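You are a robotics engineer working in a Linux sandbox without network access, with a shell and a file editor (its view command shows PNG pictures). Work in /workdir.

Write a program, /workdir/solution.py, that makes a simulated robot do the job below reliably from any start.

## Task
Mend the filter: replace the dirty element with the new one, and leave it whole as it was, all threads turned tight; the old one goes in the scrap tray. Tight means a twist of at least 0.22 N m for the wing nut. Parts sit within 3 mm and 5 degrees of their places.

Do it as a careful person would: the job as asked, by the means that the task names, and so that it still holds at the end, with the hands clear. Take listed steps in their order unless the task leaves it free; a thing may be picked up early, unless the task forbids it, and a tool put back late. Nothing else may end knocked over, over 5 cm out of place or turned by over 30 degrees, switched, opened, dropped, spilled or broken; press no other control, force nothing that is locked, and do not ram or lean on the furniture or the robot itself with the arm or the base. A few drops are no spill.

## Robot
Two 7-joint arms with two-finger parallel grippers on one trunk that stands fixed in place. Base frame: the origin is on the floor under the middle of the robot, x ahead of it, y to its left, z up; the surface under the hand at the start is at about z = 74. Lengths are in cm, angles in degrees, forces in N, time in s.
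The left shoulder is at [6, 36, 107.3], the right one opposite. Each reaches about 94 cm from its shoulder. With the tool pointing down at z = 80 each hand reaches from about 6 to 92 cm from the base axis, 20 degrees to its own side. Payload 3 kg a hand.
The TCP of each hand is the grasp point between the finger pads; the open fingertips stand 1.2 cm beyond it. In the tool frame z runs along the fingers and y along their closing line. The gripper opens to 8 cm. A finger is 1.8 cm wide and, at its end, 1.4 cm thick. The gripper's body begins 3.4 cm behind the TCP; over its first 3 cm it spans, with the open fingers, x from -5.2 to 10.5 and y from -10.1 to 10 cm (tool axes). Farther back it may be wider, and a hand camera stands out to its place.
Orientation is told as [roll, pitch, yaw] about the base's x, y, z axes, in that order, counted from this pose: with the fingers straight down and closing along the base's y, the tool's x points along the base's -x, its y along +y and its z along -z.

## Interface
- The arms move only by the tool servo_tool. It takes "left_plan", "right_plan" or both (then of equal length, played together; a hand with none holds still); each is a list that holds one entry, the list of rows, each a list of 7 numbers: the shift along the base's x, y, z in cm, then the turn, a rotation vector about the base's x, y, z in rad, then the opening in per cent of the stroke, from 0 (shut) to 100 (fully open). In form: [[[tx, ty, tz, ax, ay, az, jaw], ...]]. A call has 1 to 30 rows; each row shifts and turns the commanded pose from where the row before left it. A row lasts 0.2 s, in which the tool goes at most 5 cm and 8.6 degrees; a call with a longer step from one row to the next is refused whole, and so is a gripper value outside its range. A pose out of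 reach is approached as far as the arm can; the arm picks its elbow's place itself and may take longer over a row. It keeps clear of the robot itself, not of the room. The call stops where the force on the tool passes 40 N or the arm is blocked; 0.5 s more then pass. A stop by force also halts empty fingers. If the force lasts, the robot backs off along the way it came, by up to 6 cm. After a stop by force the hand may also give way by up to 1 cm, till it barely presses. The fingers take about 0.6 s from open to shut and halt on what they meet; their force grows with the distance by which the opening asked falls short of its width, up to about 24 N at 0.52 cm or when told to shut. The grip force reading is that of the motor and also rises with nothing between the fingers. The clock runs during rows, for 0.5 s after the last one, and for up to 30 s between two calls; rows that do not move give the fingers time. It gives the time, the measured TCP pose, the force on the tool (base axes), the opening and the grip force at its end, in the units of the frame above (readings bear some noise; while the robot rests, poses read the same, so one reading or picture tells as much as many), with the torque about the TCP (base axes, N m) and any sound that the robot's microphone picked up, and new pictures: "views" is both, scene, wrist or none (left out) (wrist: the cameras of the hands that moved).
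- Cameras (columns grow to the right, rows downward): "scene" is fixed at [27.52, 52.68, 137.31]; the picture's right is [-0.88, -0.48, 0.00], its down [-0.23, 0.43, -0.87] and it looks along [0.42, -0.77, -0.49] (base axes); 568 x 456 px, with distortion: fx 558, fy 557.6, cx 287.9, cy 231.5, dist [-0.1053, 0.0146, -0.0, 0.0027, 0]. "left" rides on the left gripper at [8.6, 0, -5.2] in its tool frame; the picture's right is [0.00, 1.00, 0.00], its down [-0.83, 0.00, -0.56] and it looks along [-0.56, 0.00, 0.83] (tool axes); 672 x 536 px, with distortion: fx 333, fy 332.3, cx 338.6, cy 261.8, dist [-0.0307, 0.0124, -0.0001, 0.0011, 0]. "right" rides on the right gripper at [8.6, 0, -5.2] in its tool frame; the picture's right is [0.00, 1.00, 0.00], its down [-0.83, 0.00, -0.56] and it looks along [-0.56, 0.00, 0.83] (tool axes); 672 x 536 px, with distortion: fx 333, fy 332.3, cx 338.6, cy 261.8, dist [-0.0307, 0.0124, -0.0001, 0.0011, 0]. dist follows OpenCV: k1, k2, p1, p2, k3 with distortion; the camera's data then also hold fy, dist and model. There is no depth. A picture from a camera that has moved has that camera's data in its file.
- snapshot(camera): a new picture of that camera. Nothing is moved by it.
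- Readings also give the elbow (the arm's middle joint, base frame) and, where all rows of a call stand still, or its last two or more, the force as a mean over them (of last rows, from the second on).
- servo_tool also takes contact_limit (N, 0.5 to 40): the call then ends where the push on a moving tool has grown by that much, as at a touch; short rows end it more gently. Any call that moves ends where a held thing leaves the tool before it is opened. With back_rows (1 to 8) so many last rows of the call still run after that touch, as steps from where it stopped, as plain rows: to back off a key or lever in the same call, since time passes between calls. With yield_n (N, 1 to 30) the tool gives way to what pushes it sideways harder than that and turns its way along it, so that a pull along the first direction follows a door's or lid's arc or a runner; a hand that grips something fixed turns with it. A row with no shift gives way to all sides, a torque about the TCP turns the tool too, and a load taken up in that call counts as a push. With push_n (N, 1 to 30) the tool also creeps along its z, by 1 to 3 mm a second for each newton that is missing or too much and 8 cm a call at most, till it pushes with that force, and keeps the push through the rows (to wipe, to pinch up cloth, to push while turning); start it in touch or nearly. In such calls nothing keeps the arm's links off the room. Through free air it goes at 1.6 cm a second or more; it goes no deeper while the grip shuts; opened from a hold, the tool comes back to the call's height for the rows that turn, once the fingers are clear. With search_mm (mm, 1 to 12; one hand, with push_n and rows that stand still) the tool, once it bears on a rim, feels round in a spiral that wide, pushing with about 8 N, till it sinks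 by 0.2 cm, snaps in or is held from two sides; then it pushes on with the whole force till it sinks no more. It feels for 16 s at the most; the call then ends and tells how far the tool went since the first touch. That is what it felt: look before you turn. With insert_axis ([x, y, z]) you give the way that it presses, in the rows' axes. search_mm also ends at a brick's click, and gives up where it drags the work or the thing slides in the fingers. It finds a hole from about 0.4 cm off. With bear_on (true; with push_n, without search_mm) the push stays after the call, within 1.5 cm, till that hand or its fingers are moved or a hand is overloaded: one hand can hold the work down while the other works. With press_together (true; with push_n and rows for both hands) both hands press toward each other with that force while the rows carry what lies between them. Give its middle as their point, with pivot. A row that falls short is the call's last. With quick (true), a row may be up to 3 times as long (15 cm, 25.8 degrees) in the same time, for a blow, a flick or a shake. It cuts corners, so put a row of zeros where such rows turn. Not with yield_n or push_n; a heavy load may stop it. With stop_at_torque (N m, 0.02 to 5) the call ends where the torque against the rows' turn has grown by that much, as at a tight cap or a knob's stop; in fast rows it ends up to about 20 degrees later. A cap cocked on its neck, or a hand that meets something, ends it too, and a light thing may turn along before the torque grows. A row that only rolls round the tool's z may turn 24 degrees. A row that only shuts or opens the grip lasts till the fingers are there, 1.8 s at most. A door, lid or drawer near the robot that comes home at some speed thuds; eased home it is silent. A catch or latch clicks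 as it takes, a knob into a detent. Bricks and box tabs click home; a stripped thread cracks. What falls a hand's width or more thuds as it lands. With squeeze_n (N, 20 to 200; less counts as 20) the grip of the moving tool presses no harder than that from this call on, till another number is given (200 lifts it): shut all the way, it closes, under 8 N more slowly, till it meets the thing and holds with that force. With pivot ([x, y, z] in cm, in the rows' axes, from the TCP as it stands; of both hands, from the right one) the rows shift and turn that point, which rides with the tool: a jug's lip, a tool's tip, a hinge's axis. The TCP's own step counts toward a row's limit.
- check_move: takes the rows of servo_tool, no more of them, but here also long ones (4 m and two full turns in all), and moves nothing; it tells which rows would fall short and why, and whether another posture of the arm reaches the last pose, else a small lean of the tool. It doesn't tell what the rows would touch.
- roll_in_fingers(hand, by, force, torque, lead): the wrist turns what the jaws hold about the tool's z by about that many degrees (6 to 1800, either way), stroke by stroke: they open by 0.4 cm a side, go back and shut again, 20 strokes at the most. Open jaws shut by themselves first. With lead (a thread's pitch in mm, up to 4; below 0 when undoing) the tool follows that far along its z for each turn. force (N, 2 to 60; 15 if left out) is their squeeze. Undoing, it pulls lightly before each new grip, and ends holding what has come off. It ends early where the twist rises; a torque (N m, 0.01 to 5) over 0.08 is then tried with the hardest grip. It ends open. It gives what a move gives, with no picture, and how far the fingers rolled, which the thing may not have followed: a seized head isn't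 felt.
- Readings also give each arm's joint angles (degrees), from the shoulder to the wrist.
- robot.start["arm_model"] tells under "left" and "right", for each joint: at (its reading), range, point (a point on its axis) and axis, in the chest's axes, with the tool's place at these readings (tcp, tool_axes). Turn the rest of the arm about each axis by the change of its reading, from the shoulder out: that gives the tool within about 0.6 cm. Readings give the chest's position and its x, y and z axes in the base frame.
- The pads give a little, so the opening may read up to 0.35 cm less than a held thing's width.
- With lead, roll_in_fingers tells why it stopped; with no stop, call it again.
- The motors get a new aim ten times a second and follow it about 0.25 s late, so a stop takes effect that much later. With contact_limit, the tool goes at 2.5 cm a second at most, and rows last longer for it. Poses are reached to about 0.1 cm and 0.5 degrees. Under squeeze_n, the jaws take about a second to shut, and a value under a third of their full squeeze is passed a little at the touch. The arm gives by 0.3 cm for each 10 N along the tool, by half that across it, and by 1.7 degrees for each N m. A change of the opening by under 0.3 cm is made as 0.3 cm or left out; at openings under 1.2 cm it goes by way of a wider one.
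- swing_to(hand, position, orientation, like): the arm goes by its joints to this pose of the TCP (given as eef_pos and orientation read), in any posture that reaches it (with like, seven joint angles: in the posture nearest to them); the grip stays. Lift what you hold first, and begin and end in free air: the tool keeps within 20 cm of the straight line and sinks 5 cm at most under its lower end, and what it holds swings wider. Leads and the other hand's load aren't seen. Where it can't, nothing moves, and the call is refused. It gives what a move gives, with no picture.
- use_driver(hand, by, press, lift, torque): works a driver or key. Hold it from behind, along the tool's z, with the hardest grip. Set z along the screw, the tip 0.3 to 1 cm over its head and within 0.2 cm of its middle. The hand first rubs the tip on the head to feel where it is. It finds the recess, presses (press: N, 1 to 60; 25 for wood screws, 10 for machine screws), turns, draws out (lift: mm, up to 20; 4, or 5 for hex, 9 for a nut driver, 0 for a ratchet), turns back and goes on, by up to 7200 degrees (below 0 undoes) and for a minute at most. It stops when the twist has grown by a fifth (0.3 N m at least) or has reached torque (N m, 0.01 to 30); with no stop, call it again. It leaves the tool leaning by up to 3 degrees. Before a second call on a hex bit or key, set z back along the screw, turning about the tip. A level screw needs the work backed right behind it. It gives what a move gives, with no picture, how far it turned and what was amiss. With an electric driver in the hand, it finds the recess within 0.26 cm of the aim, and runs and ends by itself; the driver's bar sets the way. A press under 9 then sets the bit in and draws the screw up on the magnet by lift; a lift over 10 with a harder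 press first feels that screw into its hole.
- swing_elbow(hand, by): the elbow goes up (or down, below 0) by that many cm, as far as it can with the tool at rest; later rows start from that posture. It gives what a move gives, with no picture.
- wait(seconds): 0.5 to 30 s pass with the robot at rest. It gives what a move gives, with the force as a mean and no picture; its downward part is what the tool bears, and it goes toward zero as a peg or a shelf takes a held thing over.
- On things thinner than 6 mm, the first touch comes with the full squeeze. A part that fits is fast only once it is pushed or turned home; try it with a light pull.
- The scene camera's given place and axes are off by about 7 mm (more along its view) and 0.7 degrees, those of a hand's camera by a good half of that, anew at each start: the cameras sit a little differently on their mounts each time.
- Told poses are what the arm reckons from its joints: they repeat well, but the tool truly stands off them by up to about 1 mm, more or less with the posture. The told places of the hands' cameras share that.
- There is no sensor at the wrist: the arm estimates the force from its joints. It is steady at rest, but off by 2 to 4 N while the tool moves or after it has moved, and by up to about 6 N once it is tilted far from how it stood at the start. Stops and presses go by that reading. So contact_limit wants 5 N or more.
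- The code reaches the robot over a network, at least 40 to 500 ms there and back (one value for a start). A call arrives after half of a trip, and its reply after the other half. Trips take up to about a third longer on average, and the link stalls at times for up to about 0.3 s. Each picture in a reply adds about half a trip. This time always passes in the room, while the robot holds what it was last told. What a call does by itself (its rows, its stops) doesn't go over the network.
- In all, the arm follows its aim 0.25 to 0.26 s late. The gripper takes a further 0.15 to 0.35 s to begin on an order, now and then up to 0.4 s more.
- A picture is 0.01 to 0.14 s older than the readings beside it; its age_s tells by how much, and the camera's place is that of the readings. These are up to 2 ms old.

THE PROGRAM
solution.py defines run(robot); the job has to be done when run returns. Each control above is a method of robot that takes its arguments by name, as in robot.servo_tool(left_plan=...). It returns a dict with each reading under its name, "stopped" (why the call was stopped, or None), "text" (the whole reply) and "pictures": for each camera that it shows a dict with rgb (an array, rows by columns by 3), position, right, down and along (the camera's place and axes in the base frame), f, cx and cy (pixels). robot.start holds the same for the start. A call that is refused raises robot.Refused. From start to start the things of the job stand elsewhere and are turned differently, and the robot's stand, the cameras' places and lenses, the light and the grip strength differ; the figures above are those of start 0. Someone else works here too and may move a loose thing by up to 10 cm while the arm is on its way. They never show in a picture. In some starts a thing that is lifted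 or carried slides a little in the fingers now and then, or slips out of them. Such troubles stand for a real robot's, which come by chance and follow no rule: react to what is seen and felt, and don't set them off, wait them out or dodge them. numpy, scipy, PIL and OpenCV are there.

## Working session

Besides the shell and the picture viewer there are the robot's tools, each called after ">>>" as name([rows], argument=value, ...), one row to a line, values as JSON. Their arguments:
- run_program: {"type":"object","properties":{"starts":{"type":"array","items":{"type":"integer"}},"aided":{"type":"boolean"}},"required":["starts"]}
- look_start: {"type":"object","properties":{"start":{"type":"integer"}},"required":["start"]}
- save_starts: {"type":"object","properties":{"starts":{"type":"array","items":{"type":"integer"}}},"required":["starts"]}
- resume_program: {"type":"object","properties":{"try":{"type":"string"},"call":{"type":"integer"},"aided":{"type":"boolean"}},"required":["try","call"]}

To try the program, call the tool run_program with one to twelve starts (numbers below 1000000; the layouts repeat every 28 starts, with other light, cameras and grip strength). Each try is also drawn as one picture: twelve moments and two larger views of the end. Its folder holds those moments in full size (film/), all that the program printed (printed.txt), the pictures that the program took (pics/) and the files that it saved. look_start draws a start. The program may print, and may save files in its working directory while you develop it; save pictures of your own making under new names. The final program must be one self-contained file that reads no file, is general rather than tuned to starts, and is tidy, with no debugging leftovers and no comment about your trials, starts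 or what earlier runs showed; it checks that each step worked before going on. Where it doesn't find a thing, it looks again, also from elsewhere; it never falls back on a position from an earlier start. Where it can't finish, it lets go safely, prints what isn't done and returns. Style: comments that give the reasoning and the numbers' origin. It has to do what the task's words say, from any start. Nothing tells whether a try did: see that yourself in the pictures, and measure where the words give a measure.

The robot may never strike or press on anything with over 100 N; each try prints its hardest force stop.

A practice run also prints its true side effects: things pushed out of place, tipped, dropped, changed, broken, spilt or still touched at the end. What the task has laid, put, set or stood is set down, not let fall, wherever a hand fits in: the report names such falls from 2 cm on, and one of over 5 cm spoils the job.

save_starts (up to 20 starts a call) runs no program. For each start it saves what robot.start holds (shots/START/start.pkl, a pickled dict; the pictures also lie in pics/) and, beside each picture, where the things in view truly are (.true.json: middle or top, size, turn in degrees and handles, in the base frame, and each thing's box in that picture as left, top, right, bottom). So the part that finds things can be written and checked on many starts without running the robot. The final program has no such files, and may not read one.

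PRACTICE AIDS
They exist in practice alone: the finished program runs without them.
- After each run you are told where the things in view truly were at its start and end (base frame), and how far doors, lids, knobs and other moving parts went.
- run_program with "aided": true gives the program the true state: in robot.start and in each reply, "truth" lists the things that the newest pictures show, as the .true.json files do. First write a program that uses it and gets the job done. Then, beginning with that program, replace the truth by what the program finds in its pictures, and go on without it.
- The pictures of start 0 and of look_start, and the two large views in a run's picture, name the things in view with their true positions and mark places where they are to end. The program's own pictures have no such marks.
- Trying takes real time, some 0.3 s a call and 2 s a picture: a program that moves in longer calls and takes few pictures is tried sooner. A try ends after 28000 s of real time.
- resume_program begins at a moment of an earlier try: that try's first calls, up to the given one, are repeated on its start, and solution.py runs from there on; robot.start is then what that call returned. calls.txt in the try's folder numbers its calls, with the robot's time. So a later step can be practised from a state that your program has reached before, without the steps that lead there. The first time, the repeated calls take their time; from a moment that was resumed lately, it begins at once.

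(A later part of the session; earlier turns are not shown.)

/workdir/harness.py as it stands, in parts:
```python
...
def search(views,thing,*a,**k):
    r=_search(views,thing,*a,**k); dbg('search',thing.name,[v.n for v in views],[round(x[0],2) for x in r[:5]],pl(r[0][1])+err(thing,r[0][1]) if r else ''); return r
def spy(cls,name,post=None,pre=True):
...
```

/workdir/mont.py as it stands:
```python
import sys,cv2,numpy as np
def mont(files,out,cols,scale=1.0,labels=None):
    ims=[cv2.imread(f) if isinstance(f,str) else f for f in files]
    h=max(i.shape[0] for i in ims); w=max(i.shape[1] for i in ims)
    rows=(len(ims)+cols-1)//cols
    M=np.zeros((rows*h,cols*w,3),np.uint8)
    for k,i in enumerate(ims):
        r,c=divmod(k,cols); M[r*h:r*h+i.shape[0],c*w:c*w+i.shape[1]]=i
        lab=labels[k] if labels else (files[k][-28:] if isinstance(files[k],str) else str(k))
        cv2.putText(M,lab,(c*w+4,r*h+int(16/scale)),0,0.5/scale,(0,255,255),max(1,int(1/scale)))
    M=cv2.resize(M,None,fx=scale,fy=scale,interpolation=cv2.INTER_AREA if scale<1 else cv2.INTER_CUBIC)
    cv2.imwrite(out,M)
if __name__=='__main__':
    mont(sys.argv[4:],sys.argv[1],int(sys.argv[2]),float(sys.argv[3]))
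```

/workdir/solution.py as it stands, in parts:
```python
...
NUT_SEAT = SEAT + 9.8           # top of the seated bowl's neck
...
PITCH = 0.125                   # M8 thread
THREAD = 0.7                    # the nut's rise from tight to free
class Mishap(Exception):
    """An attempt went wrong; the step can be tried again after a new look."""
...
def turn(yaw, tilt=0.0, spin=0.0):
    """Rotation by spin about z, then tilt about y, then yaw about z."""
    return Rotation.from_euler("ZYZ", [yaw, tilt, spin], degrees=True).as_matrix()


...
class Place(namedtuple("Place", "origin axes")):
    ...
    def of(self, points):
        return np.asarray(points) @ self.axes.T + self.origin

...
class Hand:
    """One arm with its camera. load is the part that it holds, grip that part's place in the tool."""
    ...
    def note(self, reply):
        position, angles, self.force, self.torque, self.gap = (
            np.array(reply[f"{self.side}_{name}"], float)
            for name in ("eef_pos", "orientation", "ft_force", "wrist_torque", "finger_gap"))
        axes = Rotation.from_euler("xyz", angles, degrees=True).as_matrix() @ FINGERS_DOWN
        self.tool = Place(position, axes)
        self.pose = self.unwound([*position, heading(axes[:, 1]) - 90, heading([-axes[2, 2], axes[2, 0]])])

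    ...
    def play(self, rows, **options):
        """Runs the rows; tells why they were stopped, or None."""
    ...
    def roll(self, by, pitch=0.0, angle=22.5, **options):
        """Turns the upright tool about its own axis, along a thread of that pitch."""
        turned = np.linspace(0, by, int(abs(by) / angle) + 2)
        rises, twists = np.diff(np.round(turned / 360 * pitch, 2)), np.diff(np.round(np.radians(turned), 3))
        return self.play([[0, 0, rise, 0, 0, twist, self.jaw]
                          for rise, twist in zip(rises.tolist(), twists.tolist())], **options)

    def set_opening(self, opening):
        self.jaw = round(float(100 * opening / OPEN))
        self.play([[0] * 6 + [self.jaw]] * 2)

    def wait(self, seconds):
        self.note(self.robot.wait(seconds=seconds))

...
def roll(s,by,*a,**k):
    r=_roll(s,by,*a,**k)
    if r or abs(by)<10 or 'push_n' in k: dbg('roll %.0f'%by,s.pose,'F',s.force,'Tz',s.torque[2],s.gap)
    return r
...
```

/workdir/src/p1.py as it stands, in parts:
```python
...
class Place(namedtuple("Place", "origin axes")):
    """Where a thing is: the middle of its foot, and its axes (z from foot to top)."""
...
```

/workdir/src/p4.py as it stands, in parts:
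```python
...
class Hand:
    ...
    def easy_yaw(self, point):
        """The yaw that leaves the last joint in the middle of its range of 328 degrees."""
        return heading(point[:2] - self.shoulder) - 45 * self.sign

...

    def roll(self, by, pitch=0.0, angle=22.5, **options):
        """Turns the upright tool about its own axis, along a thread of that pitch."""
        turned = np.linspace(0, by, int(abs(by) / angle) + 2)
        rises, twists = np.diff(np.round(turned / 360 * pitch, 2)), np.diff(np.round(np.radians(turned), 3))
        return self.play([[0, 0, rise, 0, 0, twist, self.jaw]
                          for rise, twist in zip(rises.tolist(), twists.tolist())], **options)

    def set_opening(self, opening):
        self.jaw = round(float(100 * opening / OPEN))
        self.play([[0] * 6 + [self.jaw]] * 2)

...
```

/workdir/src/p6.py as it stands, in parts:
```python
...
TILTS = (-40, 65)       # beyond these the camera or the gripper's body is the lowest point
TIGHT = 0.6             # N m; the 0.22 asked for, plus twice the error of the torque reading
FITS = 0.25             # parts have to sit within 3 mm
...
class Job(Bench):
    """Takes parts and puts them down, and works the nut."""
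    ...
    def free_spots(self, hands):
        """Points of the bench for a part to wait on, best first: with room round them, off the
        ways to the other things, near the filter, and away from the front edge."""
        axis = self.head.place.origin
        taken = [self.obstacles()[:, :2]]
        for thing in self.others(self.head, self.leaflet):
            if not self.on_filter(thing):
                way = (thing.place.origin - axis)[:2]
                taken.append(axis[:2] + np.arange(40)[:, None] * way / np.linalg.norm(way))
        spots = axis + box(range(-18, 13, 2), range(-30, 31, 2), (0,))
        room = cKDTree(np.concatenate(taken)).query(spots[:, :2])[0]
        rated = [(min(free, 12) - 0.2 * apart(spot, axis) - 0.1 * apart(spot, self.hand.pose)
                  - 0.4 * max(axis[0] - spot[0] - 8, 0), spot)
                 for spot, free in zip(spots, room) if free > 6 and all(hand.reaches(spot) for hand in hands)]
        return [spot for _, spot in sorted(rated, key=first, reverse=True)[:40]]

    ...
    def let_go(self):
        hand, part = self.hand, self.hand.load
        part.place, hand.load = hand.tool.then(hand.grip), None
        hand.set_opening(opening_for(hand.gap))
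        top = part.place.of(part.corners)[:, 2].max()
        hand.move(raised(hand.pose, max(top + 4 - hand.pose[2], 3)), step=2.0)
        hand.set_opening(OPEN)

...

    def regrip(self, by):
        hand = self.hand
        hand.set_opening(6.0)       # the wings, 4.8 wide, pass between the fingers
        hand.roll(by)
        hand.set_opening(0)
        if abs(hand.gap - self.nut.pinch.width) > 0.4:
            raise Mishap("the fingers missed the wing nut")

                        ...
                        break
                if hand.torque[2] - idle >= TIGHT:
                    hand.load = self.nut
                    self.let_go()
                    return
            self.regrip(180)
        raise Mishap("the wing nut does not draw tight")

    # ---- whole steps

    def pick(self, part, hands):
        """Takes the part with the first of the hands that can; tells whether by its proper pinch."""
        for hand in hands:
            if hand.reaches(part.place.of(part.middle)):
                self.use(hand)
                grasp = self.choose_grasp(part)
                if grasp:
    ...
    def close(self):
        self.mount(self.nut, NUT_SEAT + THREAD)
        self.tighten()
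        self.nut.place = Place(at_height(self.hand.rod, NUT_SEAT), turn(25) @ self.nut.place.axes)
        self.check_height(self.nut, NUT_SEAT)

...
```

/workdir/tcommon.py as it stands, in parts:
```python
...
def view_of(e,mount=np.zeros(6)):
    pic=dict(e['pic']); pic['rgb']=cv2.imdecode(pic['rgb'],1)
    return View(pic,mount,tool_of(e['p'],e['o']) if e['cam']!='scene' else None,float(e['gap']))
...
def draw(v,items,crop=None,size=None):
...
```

```bash
cd /workdir && sed -i 's/\[round(x\[0\],2) for x in r\[:5\]\]/np.array([x[0] for x in r[:5]])/' harness.py && tail -n +24 runs/013_start2/dbg.txt | cut -c1-190; ls runs/013_start2
```

```text
 151.9 #88  set_down
 151.9 #89    >choose_setting (array([39.05, -5.09, 74.  ]), 88.08594074853912, 0)
 156.7 #92    >check_grip pic 12 ag 0.85 lean 0.6 grip [-0.08  0.03  1.63] gap 1.76 ERR [ 0.    0.03 -0.1 ] true tilt 0 yaw -89.0
 160.8 #95    >lower touch [39.09 -5.15 75.55 88.3   0.1 ] over aim 0.71 F [ 0.9 -0.8  2.6]
 164.8 #99    >confirm wing nut pic 13 ag 0.77 [39.09 -5.13 74.  ] tilt 0.0 hx 91 hz 154 ERR [-0.01 -0.13 -0.  ] true tilt 0 yaw -89.0
 164.8 #99  fetch bowl
 164.8 #100   take bowl Grasp(pose=array([57.05, -5.09, 88.1 , 69.49,  0.  ]), width=2.95, proper=True)
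 168.5 #103     >confirm bowl pic 14 ag 0.66 [57.02 -5.04 78.4 ] tilt 0.0 hx -14 hz 72 ERR [ 0.02 -0.04 -0.  ] true tilt 0 yaw -90.0
 173.2 #106     >lower free [56.93 -5.01 88.11 69.5   0.3 ] over aim 0.01 F [-0.8  1.   1.7]
 173.2 #107     >confirm bowl pic 15 ag 0.57 [57.04 -5.02 78.4 ] tilt 0.0 hx -11 hz 71 ERR [ 0.04 -0.02 -0.  ] true tilt 0 yaw -90.0
 176.1 #109    >take right gap 2.97 [57.06 -5.05 88.11 69.4  -0.4 ] F [-0.5  0.6  1.3]
 176.1 #109  set_down
 176.1 #110    >choose_setting (array([ 69.05, -31.09,  74.  ]), 49.45552618695406, 0)
 182.9 #113    >check_grip pic 16 ag 0.97 lean 0.5 grip [0.04 0.03 9.82] gap 2.97 ERR [ 0.04 -0.   -0.13] true tilt 0 yaw -110.0
 187.2 #116    >lower touch [ 69.1  -31.05  83.72  49.4   -0.1 ] over aim 0.67 F [ 1.5 -0.9  3.8]
 191.0 #120    >confirm bowl pic 17 ag 0.89 [ 69.09 -31.08  74.  ] tilt 0.0 hx -29 hz 115 ERR [-0.01 -0.08 -0.  ] true tilt 0 yaw -110.0
 191.0 #120  fetch dirty element
 191.0 #121   take dirty element Grasp(pose=array([57.05, -5.09, 86.15, 69.49,  0.  ]), width=5.6, proper=True)
 195.4 #124     >confirm dirty element pic 18 ag 0.67 [56.99 -5.11 78.4 ] tilt 0.0 hx 3 hz 111 ERR [-0.01 -0.11 -0.  ] true tilt 0 yaw -90.0
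 200.1 #127     >lower free [57.02 -5.11 86.2  69.2   0.2 ] over aim 0.05 F [ 0.7 -0.2  2.8]
 200.1 #128     >confirm dirty element pic 19 ag 0.64 [57.01 -5.1  78.4 ] tilt 0.0 hx -28 hz 99 ERR [ 0.01 -0.1  -0.  ] true tilt 0 yaw -90.0
 203.0 #130    >take right gap 5.6 [57.01 -5.13 86.22 69.7  -0.2 ] F [ 1.  -0.7  0.9]
 203.0 #130  set_down
 203.0 #131    >choose_setting (array([ 52.28, -28.25,  74.4 ]), 54.501146862756755, 0)
 209.4 #134    >check_grip pic 20 ag 0.89 lean 0.2 grip [-0.13  0.01  7.87] gap 5.6 ERR [ 0.03  0.01 -0.07] true tilt 1 yaw -105.0
 209.4 #134    >confirm scrap tray pic 20 ag 0.80 [ 52.03 -27.99  74.  ] tilt 0.0 hx 0 hz -85 ERR [ 0.03  0.01 -0.  ] true tilt 0 yaw -90.0
 213.4 #137    >lower touch [ 51.98 -28.1   82.22  54.6    0.3 ] over aim 0.73 F [-0.5 -0.8  1.6]
 216.8 #141    >confirm dirty element pic 21 ag 0.86 [ 51.99 -28.08  74.4 ] tilt 0.0 hx -46 hz -176 ERR [-0.01 -0.08 -0.  ] true tilt 0 yaw -105.0
 216.8 #141  fetch new element
 216.8 #142   take new element Grasp(pose=array([52.83, 13.27, 81.75, 90.22,  0.  ]), width=5.6, proper=True)
 221.9 #145     >confirm new element pic 22 ag 0.66 [52.74 13.32 74.  ] tilt 0.0 hx -8 hz 164 ERR [ 0.04 -0.08 -0.  ] true tilt 0 yaw -57.0
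 226.5 #148     >lower free [52.64 13.32 81.75 90.1   0.  ] over aim 0.00 F [ 0.3  0.3 -0.1]
 226.5 #149     >confirm new element pic 23 ag 0.65 [52.75 13.35 74.  ] tilt 0.0 hx 8 hz 155 ERR [ 0.05 -0.05 -0.  ] true tilt 0 yaw -57.0
 229.4 #151    >take right gap 5.51 [52.82 13.3  81.73 90.1   0.1 ] F [-1.4  0.4  1.6]
 229.4 #151  thread_on 78.4
 234.3 #154    >check_grip pic 24 ag 0.92 lean 0.6 grip [-0.08 -0.05  7.89] gap 5.51 ERR [ 0.02 -0.03 -0.08] true tilt 1 yaw -71.0
 242.3 #156    >lower touch [56.99 -5.18 86.17 76.2   0.  ] over aim 0.45 F [0.4 0.3 3. ]
 245.7 #160    >confirm new element pic 25 ag 0.77 [57.03 -5.08 78.34] tilt 0.2 hx -7 hz 180 ERR [ 0.02 -0.08 -0.07] true tilt 0 yaw -71.0
 245.7 #160  fetch bowl
 245.7 #161   take bowl Grasp(pose=array([ 69.09, -31.08,  83.7 ,  46.22,   0.  ]), width=2.95, proper=True)
 249.9 #164     >confirm bowl pic 26 ag 0.80 [ 69.08 -31.08  74.  ] tilt 0.0 hx -27 hz 138 ERR [-0.02 -0.08 -0.  ] true tilt 0 yaw -110.0
 254.7 #167     >lower free [ 69.13 -31.05  83.62  45.9    0.  ] over aim -0.08 F [ 1.7 -1.2  2.4]
 254.7 #168     >confirm bowl pic 27 ag 0.78 [ 69.07 -31.06  74.  ] tilt 0.0 hx -22 hz 126 ERR [-0.03 -0.06 -0.  ] true tilt 0 yaw -110.0
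 257.1 #170    >take right gap 2.97 [ 69.07 -31.04  83.65  46.4   -0.1 ] F [ 0.1 -1.2  0.9]
 257.1 #170  thread_on 78.4
 262.9 #173    >check_grip pic 28 ag 0.89 lean 0.1 grip [-0.02 -0.02  9.73] gap 2.97 ERR [ 0.08 -0.04 -0.05] true tilt 0 yaw -80.0
 270.7 #175    >lower touch [57.03 -5.11 88.07 76.3   0.  ] over aim 0.53 F [ 0.3  1.1 -1. ]
 274.6 #179    >confirm bowl pic 29 ag 0.82 [57.04 -5.09 78.3 ] tilt 0.1 hx 9 hz 143 ERR [ 0.03  0.02 -0.11] true tilt 0 yaw -80.0
 274.6 #179  fetch wing nut
 274.6 #180   take wing nut Grasp(pose=array([39.09, -5.13, 75.55, 91.09,  0.  ]), width=1.8, proper=True)
 278.2 #183     >confirm wing nut pic 30 ag 0.82 [39.06 -5.13 74.  ] tilt 0.0 hx 91 hz 137 ERR [-0.04 -0.13 -0.  ] true tilt 0 yaw -89.0
 282.8 #186     >lower free [39.05 -5.15 75.63 91.3  -0.4 ] over aim 0.08 F [-0.2 -1.8  1.8]
 282.8 #187     >confirm wing nut pic 31 ag 0.84 [39.05 -5.15 74.  ] tilt 0.0 hx 91 hz 152 ERR [-0.05 -0.15 -0.  ] true tilt 0 yaw -89.0
 285.2 #189    >take right gap 1.76 [39.07 -5.17 75.62 90.8  -0.1 ] F [0.4 0.2 1.4]
 285.2 #189  thread_on 88.9
 289.5 #192    >check_grip pic 32 ag 0.86 lean -0.1 grip [-0.1   0.02  1.69] gap 1.76 ERR [ 0.04 -0.06 -0.06] true tilt 0 yaw -103.0
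 292.8 #194    >lower touch [57.   -5.15 90.54 76.3   0.  ] over aim 0.54 F [1.4 2.1 3. ]
 296.8 #198    >confirm wing nut pic 33 ag 0.77 [57.04 -5.08 88.94] tilt 0.1 hx 77 hz 136 ERR [ 0.04 -0.08  0.04] true tilt 0 yaw -103.0
 296.8 #198  tighten
 296.8 #199   take wing nut Grasp(pose=array([57.04, -5.08, 90.49, 77.27,  0.  ]), width=1.8, proper=True)
 298.3 #201     >confirm wing nut pic 34 ag 0.82 [57.   -5.1  88.94] tilt 0.1 hx 77 hz 135 ERR [-0.   -0.1   0.04] true tilt 0 yaw -103.0
 301.6 #204     >lower free [57.05 -5.1  90.47 76.5   0.  ] over aim -0.02 F [ 0.8 -0.7 -0.8]
 301.6 #205     >confirm wing nut pic 35 ag 0.80 [56.99 -5.09 88.94] tilt 0.1 hx 77 hz 135 ERR [-0.01 -0.09  0.04] true tilt 0 yaw -103.0
 303.9 #207    >take right gap 1.76 [57.   -5.14 90.51 77.1   0.  ] F [-0.3 -0.9  1.6]
 305.6 #208   roll -91 [ 56.96  -5.06  90.48 -14.3   -0.2 ] F [-3.6  0.4  6.2] Tz 0.04 1.76
 314.5 #212   roll -180 [ 57.05  -5.08  90.21 -14.    -0.4 ] F [1.8 0.1 5.3] Tz 0.05 1.76
 425.5 #256   !! servo_tool stopped in row 14 (right hand): the torque grew by the amount asked; the commanded pose is now the measured one
 425.5 #256   roll -180 [57.   -5.11 89.47 31.1  -0.1 ] F [-1.4  1.   0.3] Tz -0.32 1.8
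 426.3 #257   roll -5 [57.   -5.11 89.47 26.7  -0.1 ] F [ 0.3 -0.2  0.9] Tz 0.07 1.78
 427.1 #258   roll -5 [57.03 -5.1  89.47 22.8  -0.1 ] F [ 1.  -0.2  0.4] Tz 0.53 1.82
 427.9 #259   roll -5 [57.03 -5.09 89.47 18.    0.  ] F [ 0.9 -1.8  1.1] Tz 0.57 1.82
 432.1 #263   >confirm wing nut pic 36 ag 0.74 [57.05 -5.07 88.2 ] tilt 0.2 hx 55 hz 76 ERR [ 0.05 -0.07 -0.  ] true tilt 0 yaw -125.0
calls.txt
dbg.txt
film
film.png
log.pkl
pics
printed.txt
solution.py
```

View /workdir/runs/013_start2/film.png

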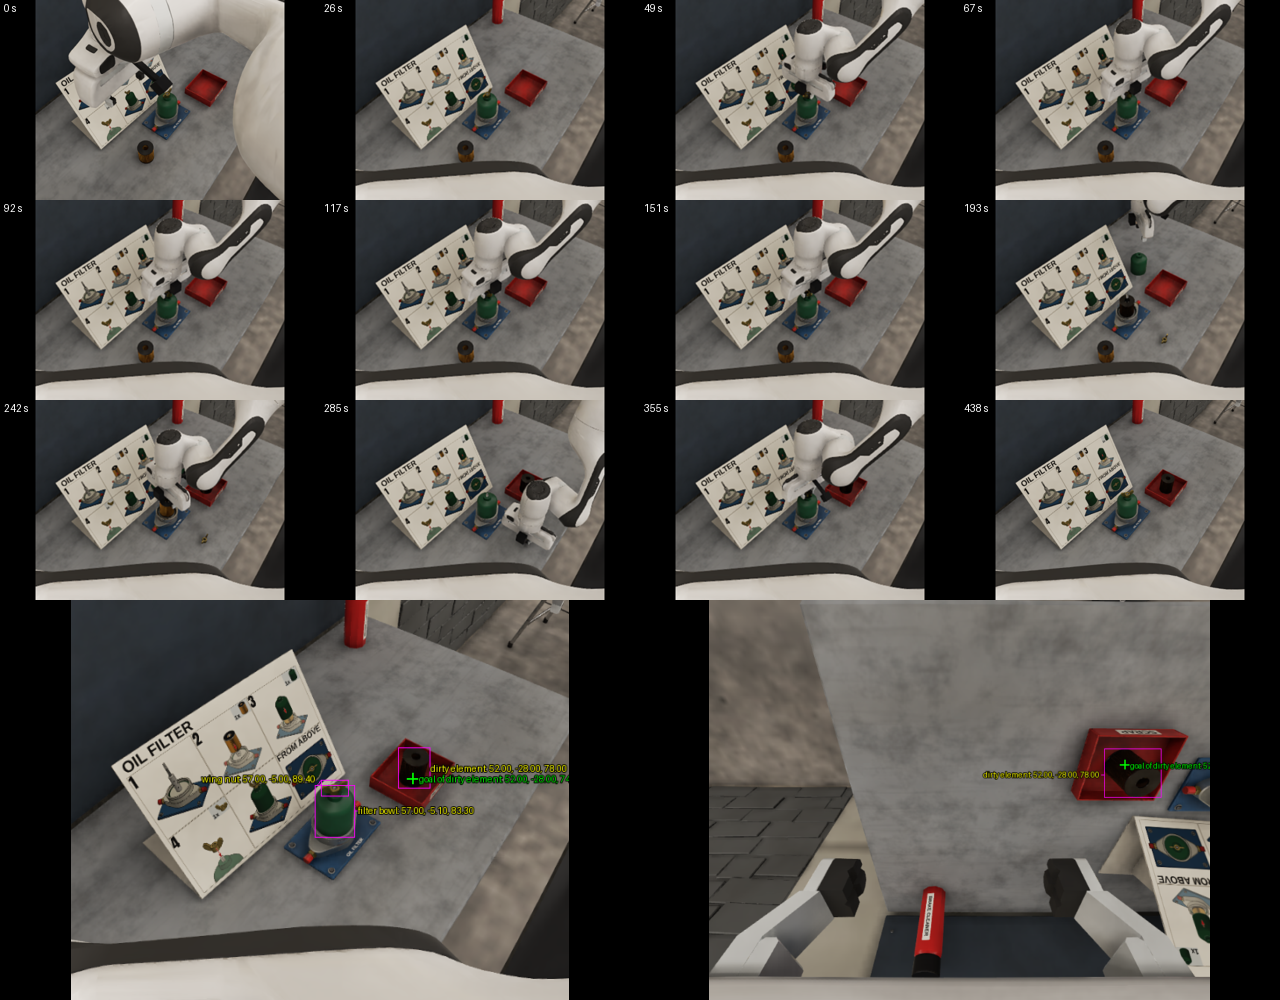

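```bash
cd /workdir && sed -n 252,258p runs/013_start2/calls.txt | cut -c1-150; cat > e10.py <<'E'

def run(robot):
    h=Hand(robot,'right'); h.jaw=0
    def rep(tag,pic=True):
        t0=h.torque[2]; r=robot.wait(seconds=1); h.note(r); y=''
        if pic: y=[t['yaw'] for t in robot.snapshot(camera='right')['truth'] if t['name']=='wing nut']
        print(tag,'%.1f Tz %.2f %.2f gap %.2f'%(h.pose[3],t0,h.torque[2],h.gap),y)
    h.set_opening(6); h.play([[0,0,0.25,0,0,0,75]]); rep('open',0); h.set_opening(0); rep('shut',0)
    for i in range(3): h.roll(-25); rep('free',0)
    for i in range(22): h.roll(-5); rep('r')
    for i in range(3): h.roll(4); rep('back')
    h.set_opening(6); rep('open')
    h.roll(-2); rep('openroll',0)
E
cat src/p*.py e10.py > solution.py
```

```text
252 414.9 s servo_tool
253 417.0 s servo_tool
254 419.4 s servo_tool
255 421.0 s servo_tool
256 425.5 s servo_tool
257 426.3 s servo_tool
258 427.1 s servo_tool
```

>>> resume_program(try="013_start2", call=255, aided=true)

```text
start 2: the program ran to its end; ended at 507 s after 91 calls; force stops 0; side effects: none; picture: runs/014_start2/film.png
truly, at the start (base frame, cm): new element middle [52.7, 13.4, 77.6], turned -57.0 degrees; filter bowl middle [57.0, -5.0, 83.3], turned -90.0 degrees; wing nut middle [57.0, -5.0, 89.4], turned -90.0 degrees; scrap tray top [52.0, -28.0, 74.4], turned -90.0 degrees; scrap tray middle [52.0, -28.0, 75.7], turned -90.0 degrees
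truly, at the end (base frame, cm): new element middle [57.0, -5.0, 82.0], turned -71.0 degrees; filter bowl middle [57.0, -5.1, 83.3], turned -80.0 degrees; wing nut middle [57.0, -5.0, 89.4], turned -155.0 degrees; dirty element middle [52.0, -28.0, 78.0], turned -105.0 degrees; scrap tray top [52.0, -28.0, 74.4], turned -90.0 degrees; leaflet middle [75.9, 0.0, 87.3], turned -94.0 degrees; scrap tray middle [52.0, -28.0, 75.7], turned -90.0 degrees
open 166.3 Tz -0.10 -0.10 gap 5.98 
shut 166.3 Tz -0.10 -0.10 gap 1.76 
free 141.2 Tz 0.02 0.03 gap 1.76 
free 116.2 Tz 0.08 0.09 gap 1.76 
free 91.1 Tz -0.07 -0.06 gap 1.76 
r 86.1 Tz 0.07 0.10 gap 1.76 [-97.0]
r 81.1 Tz 0.07 0.07 gap 1.76 [-102.0]
r 76.3 Tz 0.16 0.20 gap 1.76 [-104.0]
r 71.2 Tz 0.17 0.03 gap 1.76 [-104.0]
r 66.7 Tz 0.18 0.16 gap 1.78 [-105.0]
r 61.7 Tz 0.15 0.08 gap 1.78 [-106.0]
r 56.7 Tz 0.20 0.05 gap 1.78 [-107.0]
r 51.6 Tz 0.01 -0.04 gap 1.82 [-107.0]
r 46.6 Tz 0.04 -0.01 gap 1.78 [-107.0]
r 41.4 Tz 0.12 0.06 gap 1.78 [-107.0]
r 36.7 Tz 0.24 -0.03 gap 1.78 [-108.0]
r 32.0 Tz 0.38 0.06 gap 1.80 [-112.0]
r 27.2 Tz 0.48 0.45 gap 1.80 [-116.0]
r 22.5 Tz 0.66 0.68 gap 1.82 [-120.0]
r 17.6 Tz 0.92 0.58 gap 1.82 [-125.0]
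r 13.0 Tz 0.85 0.76 gap 1.82 [-129.0]
r 8.2 Tz 1.07 0.73 gap 1.84 [-134.0]
r 3.4 Tz 1.13 0.77 gap 1.84 [-138.0]
r -1.4 Tz 1.28 0.94 gap 1.87 [-142.0]
r -6.4 Tz 1.32 0.92 gap 1.89 [-147.0]
r -11.2 Tz 1.53 0.99 gap 1.93 [-151.0]
r -16.0 Tz 1.53 1.10 gap 1.96 [-155.0]
back -13.3 Tz 0.37 0.41 gap 1.82 [-156.0]
back -10.8 Tz -0.39 -0.34 gap 1.78 [-156.0]
back -6.6 Tz -0.47 -0.41 gap 1.78 [-155.0]
open -6.3 Tz -0.15 -0.14 gap 5.98 [-155.0]
openroll -8.3 Tz -0.10 -0.09 gap 5.98
```

```bash
cd /workdir && python3 - <<'E'
s=open('src/p4.py').read()
a=s.index('    def roll('); b=s.index('    def set_opening')
s=s[:a]+'''    def roll(self, by, rise=0.0, angle=22.5, **options):
        """Turns the upright tool about its own axis, rising as it goes."""
        share = np.linspace(0, 1, int(abs(by) / angle) + 2)
        rises, twists = np.diff(np.round(share * rise, 2)), np.diff(np.round(share * np.radians(by), 3))
        return self.play([[0, 0, up, 0, 0, twist, self.jaw]
                          for up, twist in zip(rises.tolist(), twists.tolist())], **options)

'''+s[b:]
open('src/p4.py','w').write(s)
s=open('src/p6.py').read()
a=s.index('    def regrip('); b=s.index('    # ---- whole steps')
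s=s[:a]+'''    def stroke(self, way, **options):
        """Turns the nut along its thread, up (1) or down (-1), to a quarter turn past the
        middle of the wrist's range."""
        hand = self.hand
        by = hand.easy_yaw(hand.pose) + 90 * way - hand.pose[3]
        return hand.roll(by, by / 360 * PITCH, **options)

    def regrip(self, way, foot):
        """Goes half a turn back and grips again; foot is the nut's height by now."""
        hand, pinch = self.hand, self.nut.pinch
        hand.set_opening(6.0)       # the wings, 4.8 wide, pass between the fingers
        hand.roll(-180 * way, np.clip(foot, NUT_SEAT, NUT_SEAT + THREAD) + pinch.height - hand.pose[2])
        hand.set_opening(0)
        if abs(hand.gap - pinch.width) > 0.4:
            raise Mishap("the fingers missed the wing nut")

    def unscrew(self):
        """Half turns, till the nut follows a light pull."""
        hand = self.hand
        hand.load = None            # the rod still holds it
        for foot in hand.tool.of(hand.grip.origin)[2] + PITCH / 2 * np.arange(1, STROKES):
            self.stroke(1)
            if foot > NUT_SEAT + THREAD - PITCH / 2:
                height = hand.pose[2]
                hand.roll(0, 0.4)   # 13 N against a nut that is still on
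                if hand.pose[2] > height + 0.25:
                    hand.load = self.nut
                    return
                hand.roll(0, -0.4)
            self.regrip(1, foot)
        raise Mishap("the wing nut does not come off")

    def tighten(self):
        """Screws the nut down the rod till the wrist feels the twist."""
        hand = self.hand
        start = self.nut.place.origin[2]
        self.pick(self.nut, [hand])
        hand.load = None
        for count in range(1, STROKES):
            idle = hand.torque[2]
            if count <= 2:          # a light push till the thread has caught
                self.stroke(-1, push_n=5)
            elif self.stroke(-1, angle=12, stop_at_torque=0.4):
                # The hub slips in the pads till the wings bear on the fingers; from there
                # each small step adds 0.15 N m.
                while hand.torque[2] - idle < TIGHT and hand.pose[3] > hand.easy_yaw(hand.pose) - 145:
                    if hand.roll(-5):
                        break
                if hand.torque[2] - idle >= TIGHT:
                    hand.load = self.nut
                    self.let_go()
                    return
            self.regrip(-1, start - count * PITCH / 2)
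        raise Mishap("the wing nut does not draw tight")

'''+s[b:]
s=s.replace("TIGHT = 0.6             # N m; the 0.22 asked for, plus twice the error of the torque reading","TIGHT = 0.7             # N m; the 0.22 asked for, with room for a reading that errs by 0.3\nSTROKES = 20            # the thread takes twelve half turns")
s=s.replace("min(free, 12) - 0.2 *","min(free, 10) - 0.2 *").replace("turn(25) @","turn(37) @")
open('src/p6.py','w').write(s)
E
cat src/p*.py harness.py > solution.py
```

```text
(no output)
```

>>> run_program(starts=[0,1,3,4,5,6,7,8,9,10,11,12], aided=true)

```text
start 0: the program ran to its end; ended at 470 s after 286 calls; force stops 0; side effects: none; picture: runs/015_start0/film.png
truly, at the start (base frame, cm): new element middle [73.6, 8.5, 77.6], turned 89.0 degrees; filter bowl middle [72.0, -10.0, 83.3], turned -90.0 degrees; wing nut middle [72.0, -10.0, 89.4], turned -90.0 degrees; scrap tray top [67.0, -33.0, 74.4], turned -90.0 degrees; scrap tray middle [67.0, -33.0, 75.7], turned -90.0 degrees
truly, at the end (base frame, cm): new element middle [72.0, -10.0, 82.0], turned 55.0 degrees; filter bowl middle [72.1, -9.9, 83.3], turned -97.0 degrees; wing nut middle [72.0, -10.0, 89.4], turned -134.0 degrees; dirty element middle [67.0, -33.0, 78.0], turned -108.0 degrees; scrap tray top [67.0, -33.0, 74.4], turned -90.0 degrees
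t 470.1 pics 41 cpu 9

start 1: the program ran to its end; ended at 510 s after 262 calls; force stops 0; side effects: none; picture: runs/015_start1/film.png
truly, at the start (base frame, cm): new element middle [60.7, 30.3, 77.6], turned 59.0 degrees; filter bowl middle [72.0, 10.0, 83.3], turned -90.0 degrees; wing nut middle [72.0, 10.0, 89.4], turned -90.0 degrees; scrap tray top [67.0, -13.0, 74.4], turned -90.0 degrees; scrap tray middle [67.0, -13.0, 75.7], turned -90.0 degrees; leaflet middle [90.3, 18.7, 87.3], turned -85.0 degrees
truly, at the end (base frame, cm): filter bowl middle [72.0, 10.1, 83.3], turned -82.0 degrees; wing nut middle [72.0, 10.0, 89.4], turned -86.0 degrees; dirty element middle [65.1, -10.0, 78.0], turned -100.0 degrees; scrap tray top [67.0, -13.0, 74.4], turned -90.0 degrees
t 509.6 pics 37 cpu 9

start 3: the program ran to its end; ended at 458 s after 265 calls; force stops 0; side effects: none; picture: runs/015_start3/film.png
truly, at the start (base frame, cm): new element middle [72.3, 16.1, 77.6], turned -96.0 degrees; filter bowl middle [67.0, -5.0, 83.3], turned -90.0 degrees; wing nut middle [67.0, -5.0, 89.4], turned -90.0 degrees; scrap tray top [62.0, -28.0, 74.4], turned -90.0 degrees; scrap tray middle [62.0, -28.0, 75.7], turned -90.0 degrees
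truly, at the end (base frame, cm): filter bowl middle [67.0, -5.0, 83.3], turned -69.0 degrees; wing nut middle [67.0, -5.0, 89.4], turned -100.0 degrees; dirty element middle [61.9, -28.0, 78.0], turned -110.0 degrees; scrap tray top [62.0, -28.0, 74.4], turned -90.0 degrees
t 457.7 pics 37 cpu 8

start 4: the program ran to its end; ended at 468 s after 286 calls; force stops 0; side effects: none; picture: runs/015_start4/film.png
truly, at the start (base frame, cm): new element middle [70.8, 9.1, 77.6], turned -48.0 degrees; filter bowl middle [67.0, -10.0, 83.3], turned -90.0 degrees; wing nut middle [67.0, -10.0, 89.4], turned -90.0 degrees; scrap tray top [62.0, -33.0, 74.4], turned -90.0 degrees; scrap tray middle [62.0, -33.0, 75.7], turned -90.0 degrees
truly, at the end (base frame, cm): new element middle [67.0, -10.0, 82.0], turned -52.0 degrees; filter bowl middle [66.9, -10.0, 83.3], turned -99.0 degrees; wing nut middle [67.0, -10.0, 89.4], turned -131.0 degrees; dirty element middle [61.9, -32.9, 78.0], turned -113.0 degrees; scrap tray top [62.0, -33.0, 74.4], turned -90.0 degrees
t 467.6 pics 41 cpu 9

start 5: the program ran to its end; ended at 489 s after 309 calls; force stops 0; side effects: none; picture: runs/015_start5/film.png
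truly, at the start (base frame, cm): new element middle [41.0, 16.1, 77.6], turned -155.0 degrees; filter bowl middle [57.0, 10.0, 83.3], turned -90.0 degrees; wing nut middle [57.0, 10.0, 89.4], turned -90.0 degrees; scrap tray top [52.0, -13.0, 74.4], turned -90.0 degrees; scrap tray middle [52.0, -13.0, 75.7], turned -90.0 degrees
truly, at the end (base frame, cm): filter bowl middle [57.0, 10.0, 83.3], turned -90.0 degrees; wing nut middle [57.0, 10.0, 89.4], turned -89.0 degrees; dirty element middle [51.8, -13.0, 78.0], turned -105.0 degrees; scrap tray top [52.0, -13.0, 74.4], turned -90.0 degrees
t 488.6 pics 37 cpu 8

start 6: the program ran to its end; ended at 458 s after 282 calls; force stops 0; side effects: none; picture: runs/015_start6/film.png
truly, at the start (base frame, cm): new element middle [55.9, 10.8, 77.6], turned -108.0 degrees; filter bowl middle [57.0, -5.0, 83.3], turned -90.0 degrees; wing nut middle [57.0, -5.0, 89.4], turned -90.0 degrees; scrap tray top [52.0, -28.0, 74.4], turned -90.0 degrees; scrap tray middle [52.0, -28.0, 75.7], turned -90.0 degrees; leaflet middle [78.3, 3.3, 87.3], turned -75.0 degrees
truly, at the end (base frame, cm): new element middle [57.1, -5.0, 82.0], turned -122.0 degrees; filter bowl middle [57.1, -5.0, 83.3], turned -103.0 degrees; wing nut middle [57.0, -5.0, 89.4], turned -123.0 degrees; dirty element middle [52.0, -27.9, 78.0], turned -114.0 degrees; scrap tray top [52.0, -28.0, 74.4], turned -90.0 degrees
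Trying again: the bowl is not where it was.
t 457.6 pics 42 cpu 9

start 7: the program ran to its end; ended at 517 s after 289 calls; force stops 0; side effects: none; picture: runs/015_start7/film.png
truly, at the start (base frame, cm): new element middle [47.3, 29.4, 77.6], turned -178.0 degrees; filter bowl middle [62.0, 5.0, 83.3], turned -90.0 degrees; wing nut middle [62.0, 5.0, 89.4], turned -90.0 degrees; scrap tray top [57.0, -18.0, 74.4], turned -90.0 degrees; scrap tray middle [57.0, -18.0, 75.7], turned -90.0 degrees
truly, at the end (base frame, cm): new element middle [47.3, 29.4, 77.6], turned -178.0 degrees; filter bowl middle [46.0, 5.1, 78.9], turned -95.0 degrees; wing nut middle [65.9, 23.1, 75.2], turned -55.0 degrees; dirty element middle [56.9, -18.0, 78.0], turned -104.0 degrees; scrap tray top [57.0, -18.0, 74.4], turned -90.0 degrees
Trying again: the dirty element is not where it was.
Trying again: the dirty element is not where it was.
Trying again: the dirty element is not where it was.
Trying again: the dirty element is not where it was.
Trying again: the dirty element is not where it was.
Trying again: the dirty element is not where it was.
Trying again: the dirty element is not where it was.
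Trying again: the dirty element is not where it was.
Stopped, as too many attempts failed. Not done: put the dirty element in the scrap tray; put the new element on; put the bowl on; screw the wing nut on tight.
t 516.4 pics 59 cpu 15

start 8: the program ran to its end; ended at 484 s after 262 calls; force stops 0; side effects: none; picture: runs/015_start8/film.png
truly, at the start (base frame, cm): new element middle [68.6, 28.4, 77.6], turned 78.0 degrees; filter bowl middle [72.0, 10.0, 83.3], turned -90.0 degrees; wing nut middle [72.0, 10.0, 89.4], turned -90.0 degrees; scrap tray top [67.0, -13.0, 74.4], turned -90.0 degrees; scrap tray middle [67.0, -13.0, 75.7], turned -90.0 degrees
truly, at the end (base frame, cm): filter bowl middle [72.0, 10.0, 83.3], turned -104.0 degrees; wing nut middle [72.0, 10.0, 89.4], turned -83.0 degrees; dirty element middle [65.1, -10.0, 78.0], turned -114.0 degrees; scrap tray top [67.0, -13.0, 74.4], turned -90.0 degrees
t 483.7 pics 37 cpu 8

start 9: the program ran to its end; ended at 558 s after 301 calls; force stops 0; side effects: none; picture: runs/015_start9/film.png
truly, at the start (base frame, cm): new element middle [59.6, 21.7, 77.6], turned 69.0 degrees; filter bowl middle [52.0, 5.0, 83.3], turned -90.0 degrees; wing nut middle [52.0, 5.0, 89.4], turned -90.0 degrees; scrap tray top [47.0, -18.0, 74.4], turned -90.0 degrees; scrap tray middle [47.0, -18.0, 75.7], turned -90.0 degrees
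truly, at the end (base frame, cm): filter bowl middle [52.0, 5.0, 83.3], turned -88.0 degrees; wing nut middle [52.0, 5.0, 89.4], turned -104.0 degrees; dirty element middle [46.9, -18.0, 78.0], turned -112.0 degrees; scrap tray top [47.0, -18.0, 74.4], turned -90.0 degrees
Trying again: the wing nut is not where it was.
t 557.4 pics 45 cpu 10

start 10: the program ran to its end; ended at 429 s after 271 calls; force stops 0; side effects: none; picture: runs/015_start10/film.png
truly, at the start (base frame, cm): new element middle [67.6, 23.4, 77.6], turned 99.0 degrees; filter bowl middle [57.0, 5.0, 83.3], turned -90.0 degrees; wing nut middle [57.0, 5.0, 89.4], turned -90.0 degrees; scrap tray top [52.0, -18.0, 74.4], turned -90.0 degrees; scrap tray middle [52.0, -18.0, 75.7], turned -90.0 degrees; leaflet middle [78.6, -3.7, 87.3], turned -97.0 degrees
truly, at the end (base frame, cm): filter bowl middle [57.1, 5.0, 83.3], turned -95.0 degrees; wing nut middle [57.0, 5.0, 89.4], turned -95.0 degrees; dirty element middle [51.8, -18.0, 78.0], turned -106.0 degrees; scrap tray top [52.0, -18.0, 74.4], turned -90.0 degrees
t 429.1 pics 37 cpu 8

start 11: the program ran to its end; ended at 538 s after 283 calls; force stops 0; side effects: none; picture: runs/015_start11/film.png
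truly, at the start (base frame, cm): new element middle [53.9, 17.4, 77.6], turned -107.0 degrees; filter bowl middle [57.0, 0.0, 83.3], turned -90.0 degrees; wing nut middle [57.0, 0.0, 89.4], turned -90.0 degrees; scrap tray top [52.0, -23.0, 74.4], turned -90.0 degrees; scrap tray middle [52.0, -23.0, 75.7], turned -90.0 degrees; leaflet middle [76.3, -1.0, 87.3], turned -87.0 degrees
truly, at the end (base frame, cm): filter bowl middle [57.0, 0.0, 83.3], turned -91.0 degrees; wing nut middle [57.0, 0.0, 89.4], turned -106.0 degrees; dirty element middle [51.8, -23.1, 78.0], turned -108.0 degrees; scrap tray top [52.0, -23.0, 74.4], turned -90.0 degrees
Trying again: the new element is not where it was.
t 537.5 pics 42 cpu 10

start 12: the program ran to its end; ended at 265 s after 152 calls; force stops 0; side effects: of bowl on the floor; picture: runs/015_start12/film.png
truly, at the start (base frame, cm): new element middle [45.2, 17.9, 77.6], turned 47.0 degrees; filter bowl middle [57.0, -5.0, 83.3], turned -90.0 degrees; wing nut middle [57.0, -5.0, 89.4], turned -90.0 degrees; scrap tray top [52.0, -28.0, 74.4], turned -90.0 degrees; scrap tray middle [52.0, -28.0, 75.7], turned -90.0 degrees
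truly, at the end (base frame, cm): new element middle [45.2, 17.9, 77.6], turned 47.0 degrees; wing nut middle [61.0, 13.0, 75.2], turned -95.0 degrees; dirty element middle [57.0, -5.0, 82.0], turned -90.0 degrees; scrap tray top [52.0, -28.0, 74.4], turned -90.0 degrees
Trying again: the bowl slipped.
Stopped, as the bowl is not in sight. Not done: take the bowl off; put the dirty element in the scrap tray; put the new element on; put the bowl on; screw the wing nut on tight.
t 264.9 pics 27 cpu 7
```

```bash
cd /workdir && for k in 6 7 9 11 12; do echo == $k; grep -B2 -A5 EXC runs/015_start$k/dbg.txt | head -12 | cut -c1-200; done; grep -h '!!' runs/015_*/dbg.txt | cut -c12-150 | sed 's/^[0-9]* *//; s/row [0-9]*//' | sort | uniq -c | sort -rn | head; cat > show.py <<'E'
exec(open('tcommon.py').read())
class R: start=pickle.load(open('shots/0/start.pkl','rb'))
J=Job(R); TH={t.name:t for t in J.loose+[J.head,J.leaflet,J.filter]}
def load(r): return pickle.load(open(f'runs/{r}/log.pkl','rb'))
if __name__=='__main__':
    ims=[];lab=[]
    for a in sys.argv[3:]:
        r,ns=a.split(':'); L=load(r)
        for n in ns.split(','):
            e=L[int(n)]; v=view_of(e,e['mount']); best={}
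            for nm,p,ag in e['fits']:
                if ag>=best.get(nm,(-1,))[0]: best[nm]=(ag,Place(*p))
            ims.append(draw(v,[(TH[k],p) for k,(ag,p) in best.items()])); lab.append(f'{r}:{n} '+' '.join('%.2f'%x[0] for x in best.values()))
    mont(ims,'v/a.png',int(sys.argv[1]),float(sys.argv[2]),lab)
E
python3 show.py 4 0.6 015_start7:21,25 015_start12:15,16,17,18,19,20
```

```text
== 6
 244.0 #160  fetch bowl
 244.0 #161   take bowl Grasp(pose=array([ 69.03, -29.03,  83.7 ,  52.45,   0.  ]), width=2.95, proper=True)
 247.5 #164     EXC confirm the bowl is not where it was pic 26 ag 0.00 [ 69.13 -29.1   85.01  52.3   -0.2 ] 8.0
 247.5 #164  recover
 254.5 #168  fetch bowl
 257.2 #171   search bowl [27] [0.93 0.93 0.79 0.3  0.29] [ 67.08 -26.31  73.89] tilt 0.2 hx 1 hz 152 ERR [ 0.07 -0.01 -0.12] true tilt 0 yaw -118.0
 257.2 #171   inspect bowl
 268.6 #178    search bowl [28, 29, 30] [0.82 0.77 0.44 0.44 0.37] [ 66.98 -26.28  74.11] tilt 0.5 hx 1 hz -138 ERR [-0.04 -0.    0.08] true tilt 0 yaw -118.0
== 7
 244.5 #134    >confirm scrap tray pic 20 ag 0.70 [ 56.92 -18.07  74.  ] tilt 0.0 hx 0 hz -89 ERR [-0.08 -0.07 -0.  ] true tilt 0 yaw -90.0
 249.7 #137    >lower touch [ 56.97 -17.97  82.14 -91.7    0.  ] over aim 0.72 F [1.4 0.1 1.3]
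 254.0 #141    EXC confirm the dirty element is not where it was pic 21 ag 0.39 [ 56.94 -17.9   85.57 -91.7    0.1 ] 7.95
 254.0 #141  recover
 262.5 #145  fetch dirty element
 265.7 #148   search dirty element [22] [0.73 0.66 0.66 0.35 0.29] [ 56.91 -17.98  81.3 ] tilt 161.4 hx 121 hz -56 ERR [ 0.65 -0.93 -0.82] true tilt 0 yaw -104.0
 265.7 #148   inspect dirty element
 281.0 #156    search dirty element [23, 24, 25] [0.66 0.65 0.65 0.65 0.65] [ 56.91 -17.98  74.5 ] tilt 0.2 hx 1 hz 173 ERR [-0.01  0.02  0.09] true tilt 0 yaw -104.0
--
 287.5 #160     >confirm dirty element pic 26 ag 0.41 [ 56.88 -17.97  74.5 ] tilt 0.2 hx 20 hz -168 ERR [-0.04  0.03  0.09] true tilt 0 yaw -104.0
 293.2 #163     >lower free [ 56.85 -17.97  82.23 -88.6   -0.2 ] over aim -0.02 F [ 0.3 -0.3  0.3]
 293.2 #164     EXC confirm the dirty element is not where it was pic 27 ag 0.36 [ 56.85 -17.97  82.23 -88.6   -0.2 ] 7.95
== 9
 347.1 #196   !! servo_tool the left tool went since the first touch: [-0.04, 0.47, -0.28]
 348.4 #197    >lower touch [ 51.98   5.17  90.62 -78.9    0.3 ] over aim 0.76 F [-0.3  0.2  0.1]
 353.4 #201    EXC confirm the wing nut is not where it was pic 33 ag 0.00 [ 52.     5.04  95.43 -79.     0.2 ] 8.01
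 353.4 #201  recover
 361.0 #205  fetch wing nut
 363.1 #207   search wing nut [34] [0.76 0.74 0.73 0.73 0.66] [55.08 22.36 74.25] tilt 37.2 hx 61 hz 62 ERR [ 0.12  0.1  -0.3 ] true tilt 0 yaw -114.0
 363.1 #207   inspect wing nut
 379.6 #215    search wing nut [35, 36, 37] [0.8  0.79 0.47 0.33 0.29] [55.3  22.85 74.  ] tilt 0.3 hx 66 hz -125 ERR [-0.   -0.05  0.  ] true tilt 0 yaw -114.0
== 11
 255.5 #140  fetch new element
 255.5 #141   take new element Grasp(pose=array([ 53.77,  17.26,  81.75, 286.23,   0.  ]), width=5.6, proper=True)
 261.5 #144     EXC confirm the new element is not where it was pic 22 ag 0.01 [ 53.69  17.23  83.45 -73.9    0.2 ] 7.93
 261.5 #144  recover
 269.9 #148  fetch new element
 273.2 #151   search new element [23] [0.91 0.9  0.59 0.57 0.45] [59.47 15.74 81.2 ] tilt 179.3 hx 180 hz 165 ERR [-0.07 -0.05 -0.04] true tilt 0 yaw -106.0
 273.2 #151   inspect new element
 288.2 #159    search new element [24, 25, 26] [0.9  0.9  0.9  0.9  0.18] [59.44 15.76 74.06] tilt 0.1 hx -5 hz -88 ERR [-0.06 -0.05  0.05] true tilt 0 yaw -106.0
== 12
 185.4 #111    >choose_setting (array([40.92, -5.  , 74.  ]), 86.59118569194956, 0)
 190.5 #113   !! servo_tool stopped in row 12 (right hand): the held thing left the tool; the commanded pose is now the measured one
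 190.5 #113   EXC set_down the bowl slipped pic 15 ag 0.59 [44.27 -5.05 86.67 85.8  -0.2 ] 0.0
 190.5 #113  recover
 193.2 #114   !! wait heard: thud, thud, thud
 199.0 #118  search bowl [16] [] 
 204.0 #121  search bowl [17] [] 
 211.5 #124  search bowl [18] [] 
      8 !! servo_tool stopped in  (left hand): the torque grew by the amount asked; the commanded pose is now the measured one
      3 !! servo_tool stopped in  (right hand): the torque grew by the amount asked; the commanded pose is now the measured one
      1 !! wait heard: thud, thud, thud
      1 !! servo_tool the left tool went since the first touch: [0.06, 0.05, -0.55] | stopped in  (left hand): it sank and bears again, or 
      1 !! servo_tool the left tool went since the first touch: [-0.06, 0.02, -0.24] | stopped in  (left hand): it sank and bears again, or
      1 !! servo_tool the left tool went since the first touch: [-0.04, 0.47, -0.28]
      1 !! servo_tool the left tool went since the first touch: [-0.04, -0.15, -0.08] | stopped in  (left hand): it sank and bears again, o
      1 !! servo_tool stopped in  (right hand): the held thing left the tool; the commanded pose is now the measured one
```

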